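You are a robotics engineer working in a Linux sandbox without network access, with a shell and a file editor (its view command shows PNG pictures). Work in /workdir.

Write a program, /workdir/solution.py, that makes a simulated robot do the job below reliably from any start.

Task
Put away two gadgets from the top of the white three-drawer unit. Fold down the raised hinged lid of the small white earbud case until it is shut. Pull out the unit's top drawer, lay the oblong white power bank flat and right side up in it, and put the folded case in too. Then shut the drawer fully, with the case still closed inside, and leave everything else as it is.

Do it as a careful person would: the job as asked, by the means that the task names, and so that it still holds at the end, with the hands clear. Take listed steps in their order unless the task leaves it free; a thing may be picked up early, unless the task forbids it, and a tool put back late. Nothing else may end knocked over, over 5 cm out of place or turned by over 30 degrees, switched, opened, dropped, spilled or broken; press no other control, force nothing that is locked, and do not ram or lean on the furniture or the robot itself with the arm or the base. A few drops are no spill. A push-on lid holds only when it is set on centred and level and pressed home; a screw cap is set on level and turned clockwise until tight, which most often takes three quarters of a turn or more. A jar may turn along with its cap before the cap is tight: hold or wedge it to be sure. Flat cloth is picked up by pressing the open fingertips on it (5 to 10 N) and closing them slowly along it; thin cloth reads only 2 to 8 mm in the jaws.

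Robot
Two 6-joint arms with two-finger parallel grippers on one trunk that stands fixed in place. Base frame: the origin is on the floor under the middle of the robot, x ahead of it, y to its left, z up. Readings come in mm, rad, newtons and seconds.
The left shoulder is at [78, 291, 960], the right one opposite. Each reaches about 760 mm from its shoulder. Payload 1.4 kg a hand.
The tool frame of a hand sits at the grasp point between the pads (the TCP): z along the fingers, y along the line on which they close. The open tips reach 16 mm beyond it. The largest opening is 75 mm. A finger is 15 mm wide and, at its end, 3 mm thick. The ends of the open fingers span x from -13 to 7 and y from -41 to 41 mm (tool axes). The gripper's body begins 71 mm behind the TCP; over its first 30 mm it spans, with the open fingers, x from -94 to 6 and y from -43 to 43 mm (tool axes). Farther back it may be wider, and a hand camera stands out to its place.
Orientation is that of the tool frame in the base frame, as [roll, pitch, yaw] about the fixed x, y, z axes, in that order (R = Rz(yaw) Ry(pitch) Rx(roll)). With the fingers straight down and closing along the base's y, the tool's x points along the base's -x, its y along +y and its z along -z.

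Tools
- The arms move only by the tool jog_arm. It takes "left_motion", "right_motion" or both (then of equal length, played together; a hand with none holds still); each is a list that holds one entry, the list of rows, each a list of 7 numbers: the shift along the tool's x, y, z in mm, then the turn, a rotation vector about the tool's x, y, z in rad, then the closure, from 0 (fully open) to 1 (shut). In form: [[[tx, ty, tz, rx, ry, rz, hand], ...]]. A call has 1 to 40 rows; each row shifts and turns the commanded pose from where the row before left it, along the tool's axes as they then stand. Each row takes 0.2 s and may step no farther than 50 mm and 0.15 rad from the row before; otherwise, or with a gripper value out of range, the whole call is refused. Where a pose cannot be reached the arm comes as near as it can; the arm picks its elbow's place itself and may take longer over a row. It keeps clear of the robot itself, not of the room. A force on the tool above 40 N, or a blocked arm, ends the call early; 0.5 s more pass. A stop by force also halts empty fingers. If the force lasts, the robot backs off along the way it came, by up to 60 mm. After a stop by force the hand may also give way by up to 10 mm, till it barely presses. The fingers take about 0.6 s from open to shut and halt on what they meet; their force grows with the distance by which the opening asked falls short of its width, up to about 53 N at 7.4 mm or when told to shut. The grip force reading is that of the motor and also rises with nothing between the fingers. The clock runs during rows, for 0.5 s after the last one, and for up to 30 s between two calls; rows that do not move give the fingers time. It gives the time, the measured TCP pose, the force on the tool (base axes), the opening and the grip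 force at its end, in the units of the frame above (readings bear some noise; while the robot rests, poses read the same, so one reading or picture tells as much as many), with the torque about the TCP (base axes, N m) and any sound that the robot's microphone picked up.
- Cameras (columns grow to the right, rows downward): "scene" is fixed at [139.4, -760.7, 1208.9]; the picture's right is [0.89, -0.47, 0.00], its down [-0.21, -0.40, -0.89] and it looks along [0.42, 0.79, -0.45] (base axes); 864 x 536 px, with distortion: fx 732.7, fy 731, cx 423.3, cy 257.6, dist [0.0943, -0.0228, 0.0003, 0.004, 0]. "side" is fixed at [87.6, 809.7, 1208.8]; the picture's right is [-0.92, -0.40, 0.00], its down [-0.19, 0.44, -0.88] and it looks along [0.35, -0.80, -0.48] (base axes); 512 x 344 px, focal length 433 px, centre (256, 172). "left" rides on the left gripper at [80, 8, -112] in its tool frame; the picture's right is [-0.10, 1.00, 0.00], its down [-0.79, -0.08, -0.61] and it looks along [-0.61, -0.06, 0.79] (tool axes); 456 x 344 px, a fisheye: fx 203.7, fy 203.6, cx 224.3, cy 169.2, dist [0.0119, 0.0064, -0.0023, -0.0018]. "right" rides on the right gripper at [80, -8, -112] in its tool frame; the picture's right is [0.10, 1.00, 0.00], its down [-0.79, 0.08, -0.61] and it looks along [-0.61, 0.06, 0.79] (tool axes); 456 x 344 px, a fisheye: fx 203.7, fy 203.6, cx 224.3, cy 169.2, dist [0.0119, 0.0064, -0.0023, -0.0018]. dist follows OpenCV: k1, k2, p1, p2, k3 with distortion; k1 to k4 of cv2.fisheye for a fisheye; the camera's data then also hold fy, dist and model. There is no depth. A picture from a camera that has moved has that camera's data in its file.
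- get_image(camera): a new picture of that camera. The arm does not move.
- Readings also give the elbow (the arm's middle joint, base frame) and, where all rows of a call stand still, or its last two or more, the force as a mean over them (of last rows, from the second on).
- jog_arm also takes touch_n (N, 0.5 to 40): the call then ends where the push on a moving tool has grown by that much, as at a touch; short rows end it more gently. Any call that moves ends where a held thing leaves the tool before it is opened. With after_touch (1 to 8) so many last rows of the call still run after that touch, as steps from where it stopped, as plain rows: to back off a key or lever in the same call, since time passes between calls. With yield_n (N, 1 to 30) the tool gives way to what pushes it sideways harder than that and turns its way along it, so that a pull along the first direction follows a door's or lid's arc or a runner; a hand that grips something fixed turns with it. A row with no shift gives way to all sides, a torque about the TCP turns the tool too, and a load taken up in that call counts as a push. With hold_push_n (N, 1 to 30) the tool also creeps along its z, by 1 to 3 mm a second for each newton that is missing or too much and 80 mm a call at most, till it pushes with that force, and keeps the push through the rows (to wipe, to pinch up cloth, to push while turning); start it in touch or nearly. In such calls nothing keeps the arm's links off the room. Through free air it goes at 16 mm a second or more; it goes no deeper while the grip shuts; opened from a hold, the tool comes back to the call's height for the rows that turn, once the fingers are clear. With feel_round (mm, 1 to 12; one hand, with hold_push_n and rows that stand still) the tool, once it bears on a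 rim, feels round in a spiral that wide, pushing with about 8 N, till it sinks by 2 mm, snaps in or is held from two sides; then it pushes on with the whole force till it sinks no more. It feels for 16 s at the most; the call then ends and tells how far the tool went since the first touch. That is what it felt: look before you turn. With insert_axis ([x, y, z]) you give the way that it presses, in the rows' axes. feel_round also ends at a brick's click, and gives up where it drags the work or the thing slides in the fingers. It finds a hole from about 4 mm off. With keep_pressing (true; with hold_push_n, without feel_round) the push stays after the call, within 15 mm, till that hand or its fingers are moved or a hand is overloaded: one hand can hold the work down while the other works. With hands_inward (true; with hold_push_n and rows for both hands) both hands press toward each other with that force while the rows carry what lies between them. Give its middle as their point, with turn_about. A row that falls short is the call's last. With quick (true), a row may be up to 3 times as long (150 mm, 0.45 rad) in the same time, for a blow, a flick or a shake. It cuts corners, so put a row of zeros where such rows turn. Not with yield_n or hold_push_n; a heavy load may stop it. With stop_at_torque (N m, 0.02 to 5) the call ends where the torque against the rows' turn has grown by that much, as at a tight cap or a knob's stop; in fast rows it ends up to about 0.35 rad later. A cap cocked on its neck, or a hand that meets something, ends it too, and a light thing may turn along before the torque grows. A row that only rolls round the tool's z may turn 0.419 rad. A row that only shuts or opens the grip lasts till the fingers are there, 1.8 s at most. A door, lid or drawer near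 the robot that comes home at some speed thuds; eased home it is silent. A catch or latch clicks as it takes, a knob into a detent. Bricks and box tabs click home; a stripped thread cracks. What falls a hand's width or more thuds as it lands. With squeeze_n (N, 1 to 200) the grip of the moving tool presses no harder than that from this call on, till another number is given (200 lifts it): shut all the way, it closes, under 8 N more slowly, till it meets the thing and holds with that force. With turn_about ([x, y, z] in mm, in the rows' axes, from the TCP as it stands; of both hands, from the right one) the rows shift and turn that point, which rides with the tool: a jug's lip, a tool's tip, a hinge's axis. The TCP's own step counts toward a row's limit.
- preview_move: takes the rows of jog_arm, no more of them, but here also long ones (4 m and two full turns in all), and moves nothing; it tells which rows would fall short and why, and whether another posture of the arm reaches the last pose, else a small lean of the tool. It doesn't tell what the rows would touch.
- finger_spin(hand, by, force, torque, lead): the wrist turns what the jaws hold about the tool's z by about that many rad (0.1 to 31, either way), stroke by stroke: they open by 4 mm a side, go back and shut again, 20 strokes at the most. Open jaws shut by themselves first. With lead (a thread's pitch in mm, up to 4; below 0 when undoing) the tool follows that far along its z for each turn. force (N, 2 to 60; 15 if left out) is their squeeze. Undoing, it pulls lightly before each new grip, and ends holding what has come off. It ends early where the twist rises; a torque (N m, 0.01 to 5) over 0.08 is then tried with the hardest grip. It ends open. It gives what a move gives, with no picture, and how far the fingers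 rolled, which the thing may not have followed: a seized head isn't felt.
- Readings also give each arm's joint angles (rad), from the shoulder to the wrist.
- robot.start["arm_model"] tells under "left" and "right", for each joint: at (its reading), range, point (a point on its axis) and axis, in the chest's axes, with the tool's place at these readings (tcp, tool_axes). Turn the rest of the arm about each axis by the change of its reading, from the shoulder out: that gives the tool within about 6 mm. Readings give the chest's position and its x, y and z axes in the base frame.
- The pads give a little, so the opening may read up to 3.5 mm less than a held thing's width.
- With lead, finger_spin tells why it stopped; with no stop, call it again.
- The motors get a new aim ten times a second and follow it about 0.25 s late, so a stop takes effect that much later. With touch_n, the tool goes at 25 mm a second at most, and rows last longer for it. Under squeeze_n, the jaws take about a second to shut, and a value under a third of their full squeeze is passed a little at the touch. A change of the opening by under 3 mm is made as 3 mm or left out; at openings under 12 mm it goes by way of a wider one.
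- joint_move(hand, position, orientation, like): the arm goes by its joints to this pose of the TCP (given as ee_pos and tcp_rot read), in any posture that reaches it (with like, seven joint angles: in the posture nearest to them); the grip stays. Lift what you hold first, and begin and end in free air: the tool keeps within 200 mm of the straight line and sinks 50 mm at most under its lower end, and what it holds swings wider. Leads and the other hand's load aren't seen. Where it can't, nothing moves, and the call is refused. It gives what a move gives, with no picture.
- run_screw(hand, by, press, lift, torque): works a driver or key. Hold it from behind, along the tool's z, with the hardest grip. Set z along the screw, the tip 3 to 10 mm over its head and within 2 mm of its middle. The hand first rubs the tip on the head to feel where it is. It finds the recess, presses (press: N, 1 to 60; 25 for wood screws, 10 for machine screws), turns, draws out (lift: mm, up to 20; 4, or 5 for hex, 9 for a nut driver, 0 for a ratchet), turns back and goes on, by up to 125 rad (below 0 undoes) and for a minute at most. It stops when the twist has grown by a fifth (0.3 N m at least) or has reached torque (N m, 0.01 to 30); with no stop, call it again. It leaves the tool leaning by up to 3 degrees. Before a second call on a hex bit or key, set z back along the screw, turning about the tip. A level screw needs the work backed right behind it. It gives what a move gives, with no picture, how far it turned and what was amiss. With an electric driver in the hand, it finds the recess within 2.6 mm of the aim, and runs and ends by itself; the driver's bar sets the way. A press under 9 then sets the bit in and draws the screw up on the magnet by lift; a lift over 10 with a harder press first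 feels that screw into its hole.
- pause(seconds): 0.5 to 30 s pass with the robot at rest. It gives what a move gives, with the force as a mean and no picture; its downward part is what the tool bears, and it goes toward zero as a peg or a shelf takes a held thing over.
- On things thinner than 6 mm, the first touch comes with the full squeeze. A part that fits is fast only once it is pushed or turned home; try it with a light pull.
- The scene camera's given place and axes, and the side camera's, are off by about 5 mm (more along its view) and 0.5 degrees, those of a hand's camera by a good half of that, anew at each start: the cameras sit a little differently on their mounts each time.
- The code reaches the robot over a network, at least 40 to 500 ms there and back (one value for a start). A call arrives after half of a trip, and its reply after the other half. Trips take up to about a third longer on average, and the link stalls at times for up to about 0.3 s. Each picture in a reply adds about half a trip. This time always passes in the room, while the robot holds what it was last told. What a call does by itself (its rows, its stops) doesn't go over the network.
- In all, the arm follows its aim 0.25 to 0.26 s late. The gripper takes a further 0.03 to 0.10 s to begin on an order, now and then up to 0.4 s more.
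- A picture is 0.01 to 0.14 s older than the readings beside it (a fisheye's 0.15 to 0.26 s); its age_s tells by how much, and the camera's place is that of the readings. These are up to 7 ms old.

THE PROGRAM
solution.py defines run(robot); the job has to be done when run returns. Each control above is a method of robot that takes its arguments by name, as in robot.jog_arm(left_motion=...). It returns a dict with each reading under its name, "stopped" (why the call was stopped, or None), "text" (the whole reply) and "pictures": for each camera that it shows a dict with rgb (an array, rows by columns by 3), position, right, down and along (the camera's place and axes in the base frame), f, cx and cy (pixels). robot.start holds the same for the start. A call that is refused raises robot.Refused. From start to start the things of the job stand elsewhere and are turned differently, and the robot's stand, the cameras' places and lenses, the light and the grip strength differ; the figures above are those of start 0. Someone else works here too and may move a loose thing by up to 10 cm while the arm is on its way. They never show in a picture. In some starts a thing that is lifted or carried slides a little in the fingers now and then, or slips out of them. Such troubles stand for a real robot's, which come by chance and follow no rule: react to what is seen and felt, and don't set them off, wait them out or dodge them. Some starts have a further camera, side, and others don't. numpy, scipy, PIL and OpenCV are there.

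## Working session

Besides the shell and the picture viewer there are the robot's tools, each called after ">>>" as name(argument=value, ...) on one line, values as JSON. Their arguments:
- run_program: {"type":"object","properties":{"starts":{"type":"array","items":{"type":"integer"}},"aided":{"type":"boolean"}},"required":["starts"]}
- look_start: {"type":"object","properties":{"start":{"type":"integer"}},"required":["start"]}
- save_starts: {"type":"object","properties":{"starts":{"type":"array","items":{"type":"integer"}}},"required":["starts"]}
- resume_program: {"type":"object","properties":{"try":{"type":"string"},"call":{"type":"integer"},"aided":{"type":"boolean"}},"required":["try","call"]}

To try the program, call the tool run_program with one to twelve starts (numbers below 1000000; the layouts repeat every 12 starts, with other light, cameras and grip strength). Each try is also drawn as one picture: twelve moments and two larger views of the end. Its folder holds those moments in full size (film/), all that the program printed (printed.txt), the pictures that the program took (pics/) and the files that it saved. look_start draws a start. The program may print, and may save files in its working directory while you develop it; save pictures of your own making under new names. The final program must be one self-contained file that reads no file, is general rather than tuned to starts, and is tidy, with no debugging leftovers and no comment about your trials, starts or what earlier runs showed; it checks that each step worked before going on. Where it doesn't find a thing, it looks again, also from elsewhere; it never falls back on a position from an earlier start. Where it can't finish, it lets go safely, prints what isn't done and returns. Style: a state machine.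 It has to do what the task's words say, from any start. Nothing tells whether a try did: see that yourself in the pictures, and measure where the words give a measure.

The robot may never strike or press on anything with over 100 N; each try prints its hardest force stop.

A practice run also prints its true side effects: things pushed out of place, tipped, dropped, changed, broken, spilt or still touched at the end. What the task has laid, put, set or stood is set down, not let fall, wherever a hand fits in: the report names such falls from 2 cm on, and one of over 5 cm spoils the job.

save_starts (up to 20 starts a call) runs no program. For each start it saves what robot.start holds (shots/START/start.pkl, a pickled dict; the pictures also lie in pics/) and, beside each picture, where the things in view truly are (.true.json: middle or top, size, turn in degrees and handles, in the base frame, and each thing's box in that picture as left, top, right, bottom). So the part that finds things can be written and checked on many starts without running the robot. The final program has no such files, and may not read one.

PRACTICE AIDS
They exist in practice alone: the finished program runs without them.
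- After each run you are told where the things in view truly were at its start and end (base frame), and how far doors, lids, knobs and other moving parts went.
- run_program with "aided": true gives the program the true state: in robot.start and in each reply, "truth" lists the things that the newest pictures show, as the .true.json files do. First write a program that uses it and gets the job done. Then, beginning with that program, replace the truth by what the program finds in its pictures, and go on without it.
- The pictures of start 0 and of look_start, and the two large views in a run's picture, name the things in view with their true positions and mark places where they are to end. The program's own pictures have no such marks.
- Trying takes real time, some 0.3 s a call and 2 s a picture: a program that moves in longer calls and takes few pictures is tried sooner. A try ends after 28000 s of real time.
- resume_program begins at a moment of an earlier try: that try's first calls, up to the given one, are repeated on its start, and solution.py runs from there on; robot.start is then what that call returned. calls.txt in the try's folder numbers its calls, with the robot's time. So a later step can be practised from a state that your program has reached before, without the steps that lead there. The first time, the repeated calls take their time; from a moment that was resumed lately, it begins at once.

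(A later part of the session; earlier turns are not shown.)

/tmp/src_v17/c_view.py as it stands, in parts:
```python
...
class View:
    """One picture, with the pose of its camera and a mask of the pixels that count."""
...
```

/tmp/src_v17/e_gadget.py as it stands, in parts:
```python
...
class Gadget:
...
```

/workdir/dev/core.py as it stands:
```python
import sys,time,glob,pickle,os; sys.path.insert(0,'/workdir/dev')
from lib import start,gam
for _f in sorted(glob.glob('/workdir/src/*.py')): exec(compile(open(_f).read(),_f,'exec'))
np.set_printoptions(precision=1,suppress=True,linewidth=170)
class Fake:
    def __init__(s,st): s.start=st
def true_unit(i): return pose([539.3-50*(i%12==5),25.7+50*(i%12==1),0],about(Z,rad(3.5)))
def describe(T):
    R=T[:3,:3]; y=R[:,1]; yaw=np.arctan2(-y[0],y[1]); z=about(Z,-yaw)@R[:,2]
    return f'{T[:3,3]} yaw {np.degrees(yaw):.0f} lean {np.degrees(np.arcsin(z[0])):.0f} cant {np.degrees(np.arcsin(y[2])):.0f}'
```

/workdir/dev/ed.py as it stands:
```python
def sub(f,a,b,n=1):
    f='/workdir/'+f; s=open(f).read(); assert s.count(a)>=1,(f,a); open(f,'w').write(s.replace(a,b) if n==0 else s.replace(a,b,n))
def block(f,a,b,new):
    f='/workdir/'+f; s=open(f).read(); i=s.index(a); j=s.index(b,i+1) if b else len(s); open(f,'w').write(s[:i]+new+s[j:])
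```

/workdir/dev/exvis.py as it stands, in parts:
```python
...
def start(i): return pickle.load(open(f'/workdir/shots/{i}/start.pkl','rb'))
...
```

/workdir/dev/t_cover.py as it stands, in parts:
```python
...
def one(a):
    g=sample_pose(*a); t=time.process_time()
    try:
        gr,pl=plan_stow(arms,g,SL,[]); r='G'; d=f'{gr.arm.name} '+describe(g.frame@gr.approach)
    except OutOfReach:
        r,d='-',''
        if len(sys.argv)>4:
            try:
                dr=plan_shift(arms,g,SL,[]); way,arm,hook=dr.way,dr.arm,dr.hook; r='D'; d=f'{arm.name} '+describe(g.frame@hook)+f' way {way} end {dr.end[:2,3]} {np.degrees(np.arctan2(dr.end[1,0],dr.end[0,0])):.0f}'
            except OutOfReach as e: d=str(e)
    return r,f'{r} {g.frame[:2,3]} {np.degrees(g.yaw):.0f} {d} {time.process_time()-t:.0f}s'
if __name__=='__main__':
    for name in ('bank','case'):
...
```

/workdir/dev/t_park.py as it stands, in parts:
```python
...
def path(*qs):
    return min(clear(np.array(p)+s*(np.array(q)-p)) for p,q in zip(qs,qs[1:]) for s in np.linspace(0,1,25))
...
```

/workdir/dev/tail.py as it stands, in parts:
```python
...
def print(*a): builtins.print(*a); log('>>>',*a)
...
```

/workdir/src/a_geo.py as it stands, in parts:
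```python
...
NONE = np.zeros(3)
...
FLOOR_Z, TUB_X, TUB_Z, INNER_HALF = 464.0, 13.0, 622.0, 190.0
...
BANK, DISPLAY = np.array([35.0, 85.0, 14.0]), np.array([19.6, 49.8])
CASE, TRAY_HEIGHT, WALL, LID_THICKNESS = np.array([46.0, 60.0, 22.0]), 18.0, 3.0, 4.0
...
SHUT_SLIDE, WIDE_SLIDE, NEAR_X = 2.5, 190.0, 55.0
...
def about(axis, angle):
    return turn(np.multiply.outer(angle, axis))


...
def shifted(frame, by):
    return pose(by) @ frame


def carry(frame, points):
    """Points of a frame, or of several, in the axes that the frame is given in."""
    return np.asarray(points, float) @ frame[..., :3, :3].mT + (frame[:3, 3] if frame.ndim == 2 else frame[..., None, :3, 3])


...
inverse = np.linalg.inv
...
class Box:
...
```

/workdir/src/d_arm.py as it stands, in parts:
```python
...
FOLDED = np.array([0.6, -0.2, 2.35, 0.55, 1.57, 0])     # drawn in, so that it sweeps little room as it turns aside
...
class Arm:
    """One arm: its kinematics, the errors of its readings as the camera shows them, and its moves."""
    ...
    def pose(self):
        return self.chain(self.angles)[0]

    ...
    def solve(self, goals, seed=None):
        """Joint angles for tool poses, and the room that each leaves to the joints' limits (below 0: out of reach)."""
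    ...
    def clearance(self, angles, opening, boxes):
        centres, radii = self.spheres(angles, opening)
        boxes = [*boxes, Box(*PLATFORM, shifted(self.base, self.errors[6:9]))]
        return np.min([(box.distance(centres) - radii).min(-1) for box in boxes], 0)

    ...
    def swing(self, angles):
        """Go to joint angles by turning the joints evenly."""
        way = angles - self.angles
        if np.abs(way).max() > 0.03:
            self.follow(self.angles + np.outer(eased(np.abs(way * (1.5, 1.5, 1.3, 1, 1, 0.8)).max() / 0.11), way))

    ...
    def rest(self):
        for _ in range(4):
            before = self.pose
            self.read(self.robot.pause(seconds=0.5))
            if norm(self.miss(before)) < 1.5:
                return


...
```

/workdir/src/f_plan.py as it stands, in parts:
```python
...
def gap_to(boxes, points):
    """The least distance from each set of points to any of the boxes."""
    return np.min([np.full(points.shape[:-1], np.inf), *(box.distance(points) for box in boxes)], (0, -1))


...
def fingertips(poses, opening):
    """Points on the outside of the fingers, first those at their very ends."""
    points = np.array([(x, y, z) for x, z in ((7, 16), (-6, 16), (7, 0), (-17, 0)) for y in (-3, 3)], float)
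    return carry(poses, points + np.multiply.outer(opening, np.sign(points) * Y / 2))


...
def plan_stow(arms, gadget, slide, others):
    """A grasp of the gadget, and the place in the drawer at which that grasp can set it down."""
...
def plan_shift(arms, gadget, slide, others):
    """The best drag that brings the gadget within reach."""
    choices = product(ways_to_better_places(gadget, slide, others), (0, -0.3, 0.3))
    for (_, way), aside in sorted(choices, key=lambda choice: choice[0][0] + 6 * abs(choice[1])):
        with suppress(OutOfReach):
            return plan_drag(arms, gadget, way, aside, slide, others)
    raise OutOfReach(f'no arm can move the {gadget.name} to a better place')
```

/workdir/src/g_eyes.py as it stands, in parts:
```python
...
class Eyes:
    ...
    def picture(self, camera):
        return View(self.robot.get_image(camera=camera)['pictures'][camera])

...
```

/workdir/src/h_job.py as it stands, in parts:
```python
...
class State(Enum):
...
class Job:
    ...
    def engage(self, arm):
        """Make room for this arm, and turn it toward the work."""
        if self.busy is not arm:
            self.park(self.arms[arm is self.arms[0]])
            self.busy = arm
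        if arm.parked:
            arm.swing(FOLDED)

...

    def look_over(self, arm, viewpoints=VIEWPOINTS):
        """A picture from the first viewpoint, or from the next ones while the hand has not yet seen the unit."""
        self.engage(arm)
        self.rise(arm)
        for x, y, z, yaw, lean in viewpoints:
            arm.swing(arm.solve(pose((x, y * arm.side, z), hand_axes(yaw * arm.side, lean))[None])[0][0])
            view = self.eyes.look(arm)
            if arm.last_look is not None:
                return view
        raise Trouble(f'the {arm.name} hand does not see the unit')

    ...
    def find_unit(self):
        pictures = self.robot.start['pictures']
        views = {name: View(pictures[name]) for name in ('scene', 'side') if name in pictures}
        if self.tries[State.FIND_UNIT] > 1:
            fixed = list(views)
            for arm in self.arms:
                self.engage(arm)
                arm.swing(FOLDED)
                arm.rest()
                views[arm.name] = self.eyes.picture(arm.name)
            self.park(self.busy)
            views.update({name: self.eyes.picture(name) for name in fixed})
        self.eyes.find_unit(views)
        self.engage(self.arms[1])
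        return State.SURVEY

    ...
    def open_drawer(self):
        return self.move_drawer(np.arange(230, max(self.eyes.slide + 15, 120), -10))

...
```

View /workdir/runs/020_start29/film.png

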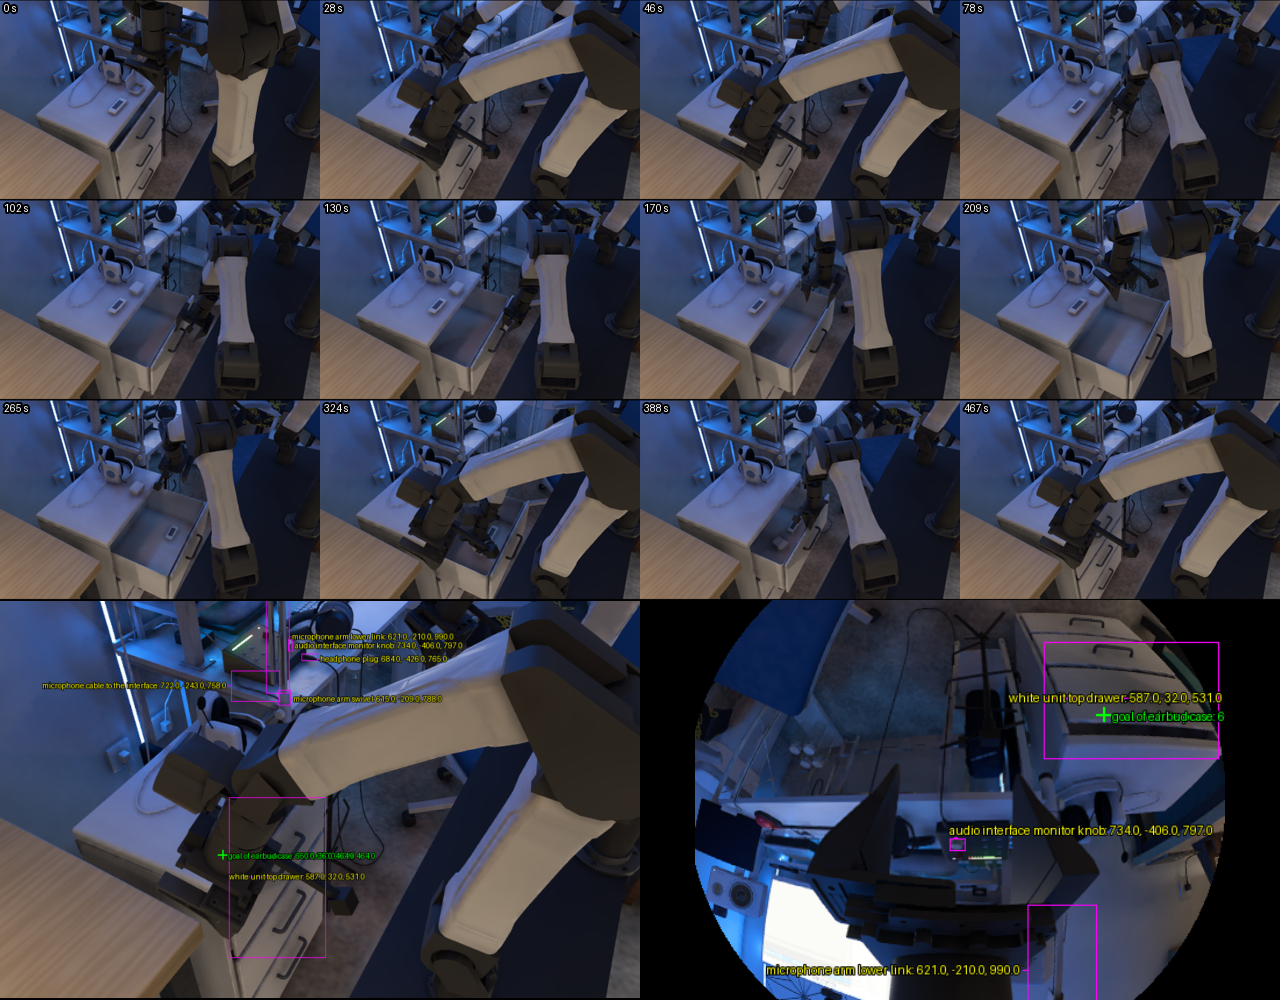

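```bash
cd /workdir; grep -l "!! 1 .*thud" runs/0*/log.txt | tr '\n' ' '; cat > /tmp/e5.py <<'E'
import sys; sys.path.insert(0,'dev')
from ed import *
J='src/h_job.py'
block(J,'''        views = {name: View(pictures[name]) for name in ('scene', 'side') if name in pictures}''','''        self.eyes.find_unit(views)''','''        views = {name: View(pictures[name]) for name in ('scene', 'side') if name in pictures}
        if self.tries[State.FIND_UNIT] > 1:
            views = {arm.name: self.glance(arm) for arm in self.arms}
''')
sub(J,'''    def look_over(self, arm, viewpoints''','''    def glance(self, arm):
        """A picture from the drawn-in hand, which is safe to take before the unit is found."""
        self.engage(arm)
        arm.swing(FOLDED)
        arm.rest()
        return self.eyes.picture(arm.name)

    def look_over(self, arm, viewpoints''')
sub(J,'np.arange(230, max(self.eyes.slide + 15, 120), -10)','np.arange(230, 120 if self.eyes.slide < 100 else WIDE_SLIDE, -10)')
E
python3 /tmp/e5.py; cat > dev/t_cover3.py <<'E'
import sys; sys.path.insert(0,'dev')
from core import *
from multiprocessing import Pool
N=int(sys.argv[1]); SL=210
def one(a):
    name,k=a; rng=np.random.default_rng(k); i=[0,2,3,4,1,5][k%6]
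    st=start(i); arms=[Arm(Fake(st),n) for n in ('left','right')]
    for arm in arms: arm.base=inverse(true_unit(i))
    B=Gadget('bank',BANK,(0,),pose((64,50,700),about(Z,-.07))); C=Gadget('case',CASE,(0,),pose((45,-69,700),about(Z,-.07)))
    g0=B if name=='bank' else C; others=[C.box] if name=='bank' else [replace(B,frame=pose((-107,-96,FLOOR_Z),about(Z,.26))).box]
    head=Box((115,-200,700),(260,-30,870))
    while 1:
        r,p=rng.uniform(50,100),rng.uniform(0,6.28)
        g=replace(g0,frame=shifted(g0.frame@pose(NONE,about(Z,rng.normal(0,.1))),r*np.array([np.cos(p),np.sin(p),0])))
        c=carry(g.frame,g.corners)
        if c[:,0].min()>-5 and np.abs(c[:,1]).max()<215 and gap_to(others+[head],c)>3: break
    t=time.process_time()
    try:
        gr,pl=plan_stow(arms,g,SL,others); r='G'; d=f'{gr.arm.name} '+describe(g.frame@gr.approach)
        q=gr.arm.solve((g.frame@gr.approach)[None])[0][0]; cl=min(gr.arm.clearance(q,gr.opening,[head]),gap_to([head],fingertips(g.frame@gr.approach,gr.opening)))
    except OutOfReach:
        try:
            dr=plan_shift(arms,g,SL,others); r='D'; d=f'{dr.arm.name} '+describe(g.frame@dr.hook)+f' way {dr.way} end {dr.end[:2,3]} {np.degrees(np.arctan2(dr.end[1,0],dr.end[0,0])):.0f}'
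            q=dr.arm.solve((g.frame@dr.hook)[None])[0][0]; cl=min(dr.arm.clearance(q,18,[head]),gap_to([head],fingertips(g.frame@dr.hook,18)))
        except OutOfReach as e: r,d,cl='-',str(e),0
    return r,cl,f'{r} L{i} {g.frame[:2,3]} {np.degrees(g.yaw):.0f} {d} head {cl:.0f} {time.process_time()-t:.0f}s'
if __name__=='__main__':
    for name in ('bank','case'):
        with Pool(2) as p: R=p.map(one,[(name,k) for k in range(N)],1)
        for r,cl,s in R:
            if r!='G' or cl<10: print(' ',s)
        print(name,Counter(r for r,c,s in R),flush=True)
E
export OMP_NUM_THREADS=1 OPENBLAS_NUM_THREADS=1; time python3 dev/t_cover3.py 60
```

```text
runs/008_start17/log.txt runs/008_start7/log.txt runs/008_start8/log.txt runs/008_start9/log.txt runs/009_start10/log.txt runs/009_start11/log.txt runs/009_start12/log.txt runs/009_start13/log.txt runs/009_start14/log.txt runs/009_start15/log.txt runs/009_start16/log.txt runs/009_start18/log.txt runs/010_start13/log.txt runs/010_start15/log.txt runs/010_start19/log.txt runs/010_start20/log.txt runs/010_start21/log.txt runs/010_start22/log.txt runs/013_start13/log.txt runs/013_start15/log.txt runs/013_start20/log.txt runs/017_start23/log.txt runs/017_start24/log.txt runs/017_start25/log.txt runs/017_start26/log.txt runs/017_start27/log.txt runs/017_start28/log.txt runs/017_start29/log.txt runs/017_start30/log.txt runs/017_start31/log.txt runs/017_start32/log.txt runs/017_start33/log.txt runs/017_start34/log.txt runs/020_start29/log.txt   D L2 [135.9  26.6] -2 left [151.6  28.2 721.3] yaw -15 lean 50 cant 0 way [-80.9  -6.6   0. ] end [55. 20.] -2 head 18 3s
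  D L0 [132.5  44.4] -5 left [154.6  44.2 721.3] yaw -15 lean 50 cant 0 way [-77.5  -4.4   0. ] end [55. 40.] -5 head 34 3s
  D L3 [130.1  44.5] -12 left [150.2  40.8 721.3] yaw -15 lean 50 cant 0 way [-75.1  15.5   0. ] end [55. 60.] -12 head 31 4s
  D L0 [123.   29.3] 0 left [146.2  31.9 721.3] yaw -15 lean 50 cant 0 way [-68.   10.7   0. ] end [55. 40.] 0 head 22 2s
  D L4 [136.5  21.9] -3 left [152.   23.2 721.3] yaw -15 lean 50 cant 0 way [-81.5  -1.9   0. ] end [55. 20.] -3 head 13 3s
  D L2 [127.4  17.9] -2 left [150.1  19.5 721.3] yaw -15 lean 50 cant 0 way [-72.4   2.1   0. ] end [55. 20.] -2 head 9 3s
  D L3 [118.7  45.1] -10 left [139.5  42.4 721.3] yaw -15 lean 50 cant 0 way [-63.7  14.9   0. ] end [55. 60.] -10 head 32 4s
  D L0 [144.2  98.4] -11 left [164.5  95.  721.3] yaw -15 lean 50 cant 0 way [-89.2   1.6   0. ] end [ 55. 100.] -11 head 85 3s
  D L2 [122.   50.1] -7 left [143.5  48.8 721.3] yaw -15 lean 50 cant 0 way [-67.    9.9   0. ] end [55. 60.] -7 head 39 3s
  D L2 [150.7  89.2] -1 left [173.7  91.4 721.3] yaw -15 lean 50 cant 0 way [-95.7  -9.2   0. ] end [55. 80.] -1 head 81 3s
  D L0 [134.5  97.3] -11 left [156.   93.5 722.1] yaw -15 lean 45 cant 0 way [-79.5   2.7   0. ] end [ 55. 100.] -11 head 81 2s
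  D L2 [143.5  72.4] -7 left [164.9  71.  721.3] yaw -15 lean 50 cant 0 way [-88.5   7.6   0. ] end [55. 80.] -7 head 61 3s
  D L4 [142.   73.7] -5 left [163.9  73.2 721.3] yaw -15 lean 50 cant 0 way [-87.    6.3   0. ] end [55. 80.] -5 head 63 3s
  D L1 [148.3  94.4] -6 left [171.5  93.6 722.1] yaw -15 lean 45 cant 0 way [-93.3   5.6   0. ] end [ 55. 100.] -6 head 81 2s
  D L2 [152.8  47.3] -4 left [161.   48.5 721.3] yaw -15 lean 50 cant 0 way [-97.8  -7.3   0. ] end [55. 40.] -4 head 38 3s
  D L2 [144.5  21.9] 1 left [153.7  24.7 721.3] yaw -15 lean 50 cant 0 way [-89.5  -1.9   0. ] end [55. 20.] 1 head 14 2s
  D L3 [149.8  59.1] 6 left [167.   64.5 721.3] yaw -15 lean 50 cant 0 way [-94.8   0.9   0. ] end [55. 60.] 6 head 54 3s
bank Counter({'G': 43, 'D': 17})
  G L1 [86.2 11.1] -13 left [ 83.2  11.8 718.4] yaw -13 lean 35 cant 0 head -0 1s
  G L5 [  76.9 -153.4] -5 right [  76.7 -153.4  719.4] yaw -5 lean 20 cant 0 head -35 3s
  G L1 [70.8 25.3] -8 left [ 68.6  25.7 718.9] yaw -8 lean 30 cant 0 head 2 2s
  G L5 [ 75.8 -27.8] -7 right [ 72.7 -27.4 718.4] yaw -7 lean 35 cant 0 head 5 2s
  G L4 [  78.8 -146.6] -12 right [  75.8 -145.9  718.4] yaw -12 lean 35 cant 0 head -14 2s
  G L1 [80.9 13.6] -8 left [ 77.9  14.1 718.4] yaw -8 lean 35 cant 0 head 0 2s
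  G L5 [94.   9.2] -7 left [ 91.8   9.4 718.9] yaw -7 lean 30 cant 0 head -23 3s
  G L3 [  79.8 -152.4] -4 right [  76.7 -152.2  718.4] yaw -4 lean 35 cant 0 head -9 2s
  G L1 [66.4 -4.1] -11 left [ 64.3  -3.7 718.9] yaw -11 lean 30 cant 0 head 9 3s
  G L5 [ 57.  -10.1] 1 right [ 54.8 -10.2 718.9] yaw 1 lean 30 cant 0 head 7 3s
  G L2 [  67.7 -165.9] 9 right [  65.5 -166.3  718.9] yaw 9 lean 30 cant 0 head -4 3s
  G L1 [74.6 -8.7] -2 left [ 71.5  -8.6 718.4] yaw -2 lean 35 cant 0 head 1 3s
  G L5 [ 88.5 -23.1] -5 right [ 85.4 -23.4 718.4] yaw 1 lean 35 cant 0 head -15 3s
  G L0 [  61.1 -147. ] 10 right [  58.9 -147.4  718.9] yaw 10 lean 30 cant 0 head -4 2s
  G L2 [ 68.4 -22. ] 3 right [ 64.7 -22.9 717.8] yaw 9 lean 40 cant 0 head 9 3s
  G L1 [  79.8 -105.2] 11 right [  76.  -105.9  717.8] yaw 11 lean 40 cant 0 head -4 2s
  G L5 [  81.5 -157. ] -7 right [  80.2 -156.8  719.2] yaw -7 lean 25 cant 0 head -32 3s
  G L2 [  77.1 -114.2] 2 right [  74.  -114.3  718.4] yaw 2 lean 35 cant 0 head -4 2s
  G L5 [  55.7 -166.1] -4 right [  55.5 -166.1  719.4] yaw -4 lean 20 cant 0 head -13 3s
  G L0 [  64.6 -154.9] -4 right [  62.3 -154.7  718.9] yaw -4 lean 30 cant 0 head -3 2s
  G L4 [  72.3 -137.2] 6 right [  70.1 -137.4  718.9] yaw 6 lean 30 cant 0 head -13 3s
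  G L5 [  46.8 -156.1] -15 right [  46.5 -156.   719.4] yaw -15 lean 20 cant 0 head -11 3s
  G L4 [  58.6 -128.6] -10 right [  56.4 -128.7  718.9] yaw -4 lean 30 cant 0 head 2 3s
  G L1 [74.7  2.3] -5 left [ 71.6   2.6 718.4] yaw -5 lean 35 cant 0 head 4 3s
  G L5 [  35.1 -118.6] 1 right [  34.8 -118.6  719.4] yaw 1 lean 20 cant 0 head 10 3s
  G L1 [  79.1 -118.9] -5 right [  75.2 -119.3  717.8] yaw 1 lean 40 cant 0 head 5 3s
  G L5 [  81.3 -139.6] 7 right [  80.1 -139.7  719.2] yaw 7 lean 25 cant 0 head -30 3s
case Counter({'G': 60})
real	2m29.673s
user	4m52.053s
sys	0m0.814s
```

```bash
cd /workdir; ls; ls src dev; wc -l src/*.py; cat dev/build.sh; cat dev/tail.py
```

```text
dev
pics
runs
shots
solution.py
src
start0
view
dev:
aided_tail.py
ba.py
build.sh
core.py
crops.py
ed.py
edges.py
ex1.py
ex2.py
exbase.py
exbase2.py
exvis.py
fing.py
handerr.pkl
inj_drop.py
kin.py
lib.py
over.py
p.pkl
sheet.py
t1.py
t2.py
t3.py
t4.py
t5.py
t6.py
t_cover.py
t_cover2.py
t_cover3.py
t_edge.py
t_edge2.py
t_find.py
t_fixed.py
t_lag.py
t_lay.py
t_log.py
t_look.py
t_mic.py
t_mic2.py
t_mic3.py
t_open.py
t_park.py
t_plan.py
t_plan2.py
t_reach.py
t_reach2.py
t_shape.py
t_show.py
t_show2.py
t_sweep.py
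t_unit.py
t_x.py
tail.py
test_core.py
vis.py

src:
a_geo.py
b_edges.py
c_view.py
d_arm.py
e_gadget.py
f_plan.py
g_eyes.py
h_job.py
  149 src/a_geo.py
  106 src/b_edges.py
  185 src/c_view.py
  242 src/d_arm.py
   38 src/e_gadget.py
  216 src/f_plan.py
  152 src/g_eyes.py
  348 src/h_job.py
 1436 total
#!/bin/bash
cd /workdir; cat src/*.py > solution.py; [ -n "$1" ] && cat dev/$1.py >> solution.py; python3 -c "import ast;ast.parse(open('solution.py').read())"; wc -l solution.py


# ================= DEV HARNESS (logging only)
import pickle, time, traceback, builtins
np.set_printoptions(precision=1,suppress=True,linewidth=220)
LOGF=open('log.txt','w')
def log(*a): builtins.print(*a,file=LOGF,flush=True)
def print(*a): builtins.print(*a); log('>>>',*a)
class Rec:
    def __init__(s,r): s.r=r; s.start=r.start; s.Refused=r.Refused; s.log=[]; s.T={}; s.upd(r.start); s.t=0; s.U=None
    def upd(s,r):
        for o in r.get('truth',[]):
            if 'top' not in o: s.T[o['name']]=o
    def tru(s,g):
        if s.U is None:
            if 'white unit top drawer' not in s.T: return None
            h=s.T['white unit top drawer']; R=about(Z,rad(3.5)); s.U=pose(np.array(h['handles'][0])-R@(BAR-X*h['now']),R); s.U[2,3]=0
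        o=s.T.get('white power bank' if g.size is BANK else 'earbud case')
        return o and (carry(inverse(s.U),o['centre'])-Z*(7 if g.size is BANK else 9),round(o['yaw']+86.5),o['tilt'],s.T.get('earbud case lid',{}).get('now') if g.size is CASE else '')
    def __getattr__(s,n):
        def f(**k):
            r=getattr(s.r,n)(**k); s.upd(r); s.t=r.get('t',s.t); s.log.append((n,k,{a:b for a,b in r.items() if a!='pictures'}))
            if any('reach' in x for x in r): log('   !! short',len(s.log),[r[x] for x in r if 'reach' in x])
            if r.get('heard') or r.get('stopped'): log('   !!',len(s.log),s.t,r.get('heard'),r.get('stopped'))
            return r
        return f
VIEWS=[]; FITS=[]
def wrap(cls,name,after):
    old=getattr(cls,name) if isinstance(cls,type) else cls[name]
    def new(*a,**k):
        pre=a[1].pose if name=='look' else None
        out=old(*a,**k); after(out,pre,*a,**k); return out
    if isinstance(cls,type): setattr(cls,name,staticmethod(new) if isinstance(cls.__dict__[name],staticmethod) else new)
    else: cls[name]=new
def describe(T):
    R=T[:3,:3]; y=R[:,1]; yaw=np.arctan2(-y[0],y[1]); z=about(Z,-yaw)@R[:,2]
    return f'{T[:3,3]} yaw {np.degrees(yaw):.0f} lean {np.degrees(np.arcsin(z[0])):.0f} cant {np.degrees(np.arcsin(y[2])):.0f}'
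wrap(globals(),'fit_edges',lambda out,pre,*a,**k:FITS.append(out))
def _look(v,before,self,arm,*a,**k):
    d=inverse(before)@arm.pose; f=max([f for f in FITS if len(f.value)==16],key=lambda f:f.merit); del FITS[:]; R=self.robot
    log(f' look#{len(R.log)} {arm.name} share {f.share:.2f} n {f.counts.sum():.0f} d',arm.pose[:3,3]-before[:3,3],np.degrees(turn_vector(d[:3,:3])),f'slide {self.slide:.1f} true',R.T.get('white unit top drawer',{}).get('now'))
    VIEWS.append(dict(call=len(R.log),cam=arm.name,pose=v.pose,lens=v.lens,slide=self.slide,mount=arm.mount,opening=arm.opening,truth=dict(R.T)))
wrap(Eyes,'look',_look)
def _lf(vs,pre,self):
    for n,v in zip(self.fixed,vs): VIEWS.append(dict(call=len(self.robot.log),cam=n,pose=v.pose,lens=v.lens,slide=self.slide,truth=dict(self.robot.T)))
wrap(Eyes,'look_fixed',_lf)
def _bel(ok,pre,g,S,least):
    ev,b=max(S,key=lambda s:s[0]); riv=max((m for m,o in S if o.apart(b)>20 or bool(o.lid)!=bool(b.lid)),default=0)
    log(f'   {"seen" if ok else "UNSEEN"} {g.name[-4:]} {ev:.0f}/{riv:.0f}',b.frame[:3,3],round(np.degrees(b.yaw)),round(np.degrees(b.lid)),'true',*(JOB.robot.tru(g) or ()))
wrap(Eyes,'believe',_bel)
def mark(tag,arm,goal=None):
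    r=arm.reply; log(f'  {tag} #{len(arm.robot.log)} t={r["t"]}',*(['miss',arm.miss(goal)] if goal is not None else [carry(arm.pose,FINGERTIP)]),'F',r[arm.name+'_force'],'op',arm.opening,f'q3 {arm.angles[2]:.2f}')
wrap(Arm,'enter',lambda o,p,arm,goal,*a:mark('entered',arm,goal))
wrap(Arm,'press',lambda o,p,arm,*a:mark(f'pressed {o}',arm))
wrap(Arm,'grip',lambda o,p,arm,op,**k:op==0 and mark('gripped',arm))
wrap(globals(),'plan_fold',lambda o,p,arms,case,b:log('  plan',o[0].name,describe(lid_stroke(case,o[1],[case.lid])[0])))
wrap(globals(),'plan_stroke',lambda o,*a:log('  plan',o[0].name,describe(o[1]),'->',describe(o[2]),o[3]))
wrap(globals(),'plan_stow',lambda o,p,arms,g,*a:log('  plan',o[0].arm.name,describe(g.frame@o[0].approach),'->',describe(o[1]@o[0].hold)))
wrap(globals(),'plan_shift',lambda o,p,arms,g,*a:log('  drag',o.arm.name,describe(g.frame@o.hook),'way',o.way,'end',o.end[:2,3],round(np.degrees(np.arctan2(o.end[1,0],o.end[0,0])))))
def _hold(o,p,self,*a):
    arm=self.busy; F=arm.pose@inverse(self.grasp.hold); log('   held',F[:3,3],round(np.degrees(np.arctan2(F[1,0],F[0,0]))),'op',arm.opening,'true',*(self.robot.tru(self.gadget) or ()))
wrap(Job,'check_hold',_hold)
for _s in State:
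    if _s is not State.END:
        def _mk(old,name):
            def new(self): log(name,f'#{len(self.robot.log)} t={self.robot.t}'); return old(self)
            return new
        setattr(Job,_s.name.lower(),_mk(getattr(Job,_s.name.lower()),_s.name))
def run(robot):
    global JOB
    r=Rec(robot); resumed=robot.start['t']>1
    if resumed:
        st=dict(robot.start); st['pictures']={}
        for c in ('scene','left','right'): st['pictures'][c]=r.get_image(camera=c)['pictures'][c]
        r.start=st
    JOB=Job(r); r.tru(JOB.bank)
    if resumed:
        JOB.eyes.slide=r.T['white unit top drawer']['now']
        for a in JOB.arms: a.anchor(); log('anchored',a.angles-a.aim)
    if 'inject' in globals(): inject(JOB)
    try: JOB.run()
    except Exception: print(traceback.format_exc())
    finally: pickle.dump(dict(start=r.start,log=r.log,views=VIEWS,U=r.U),open('log.pkl','wb'))
```

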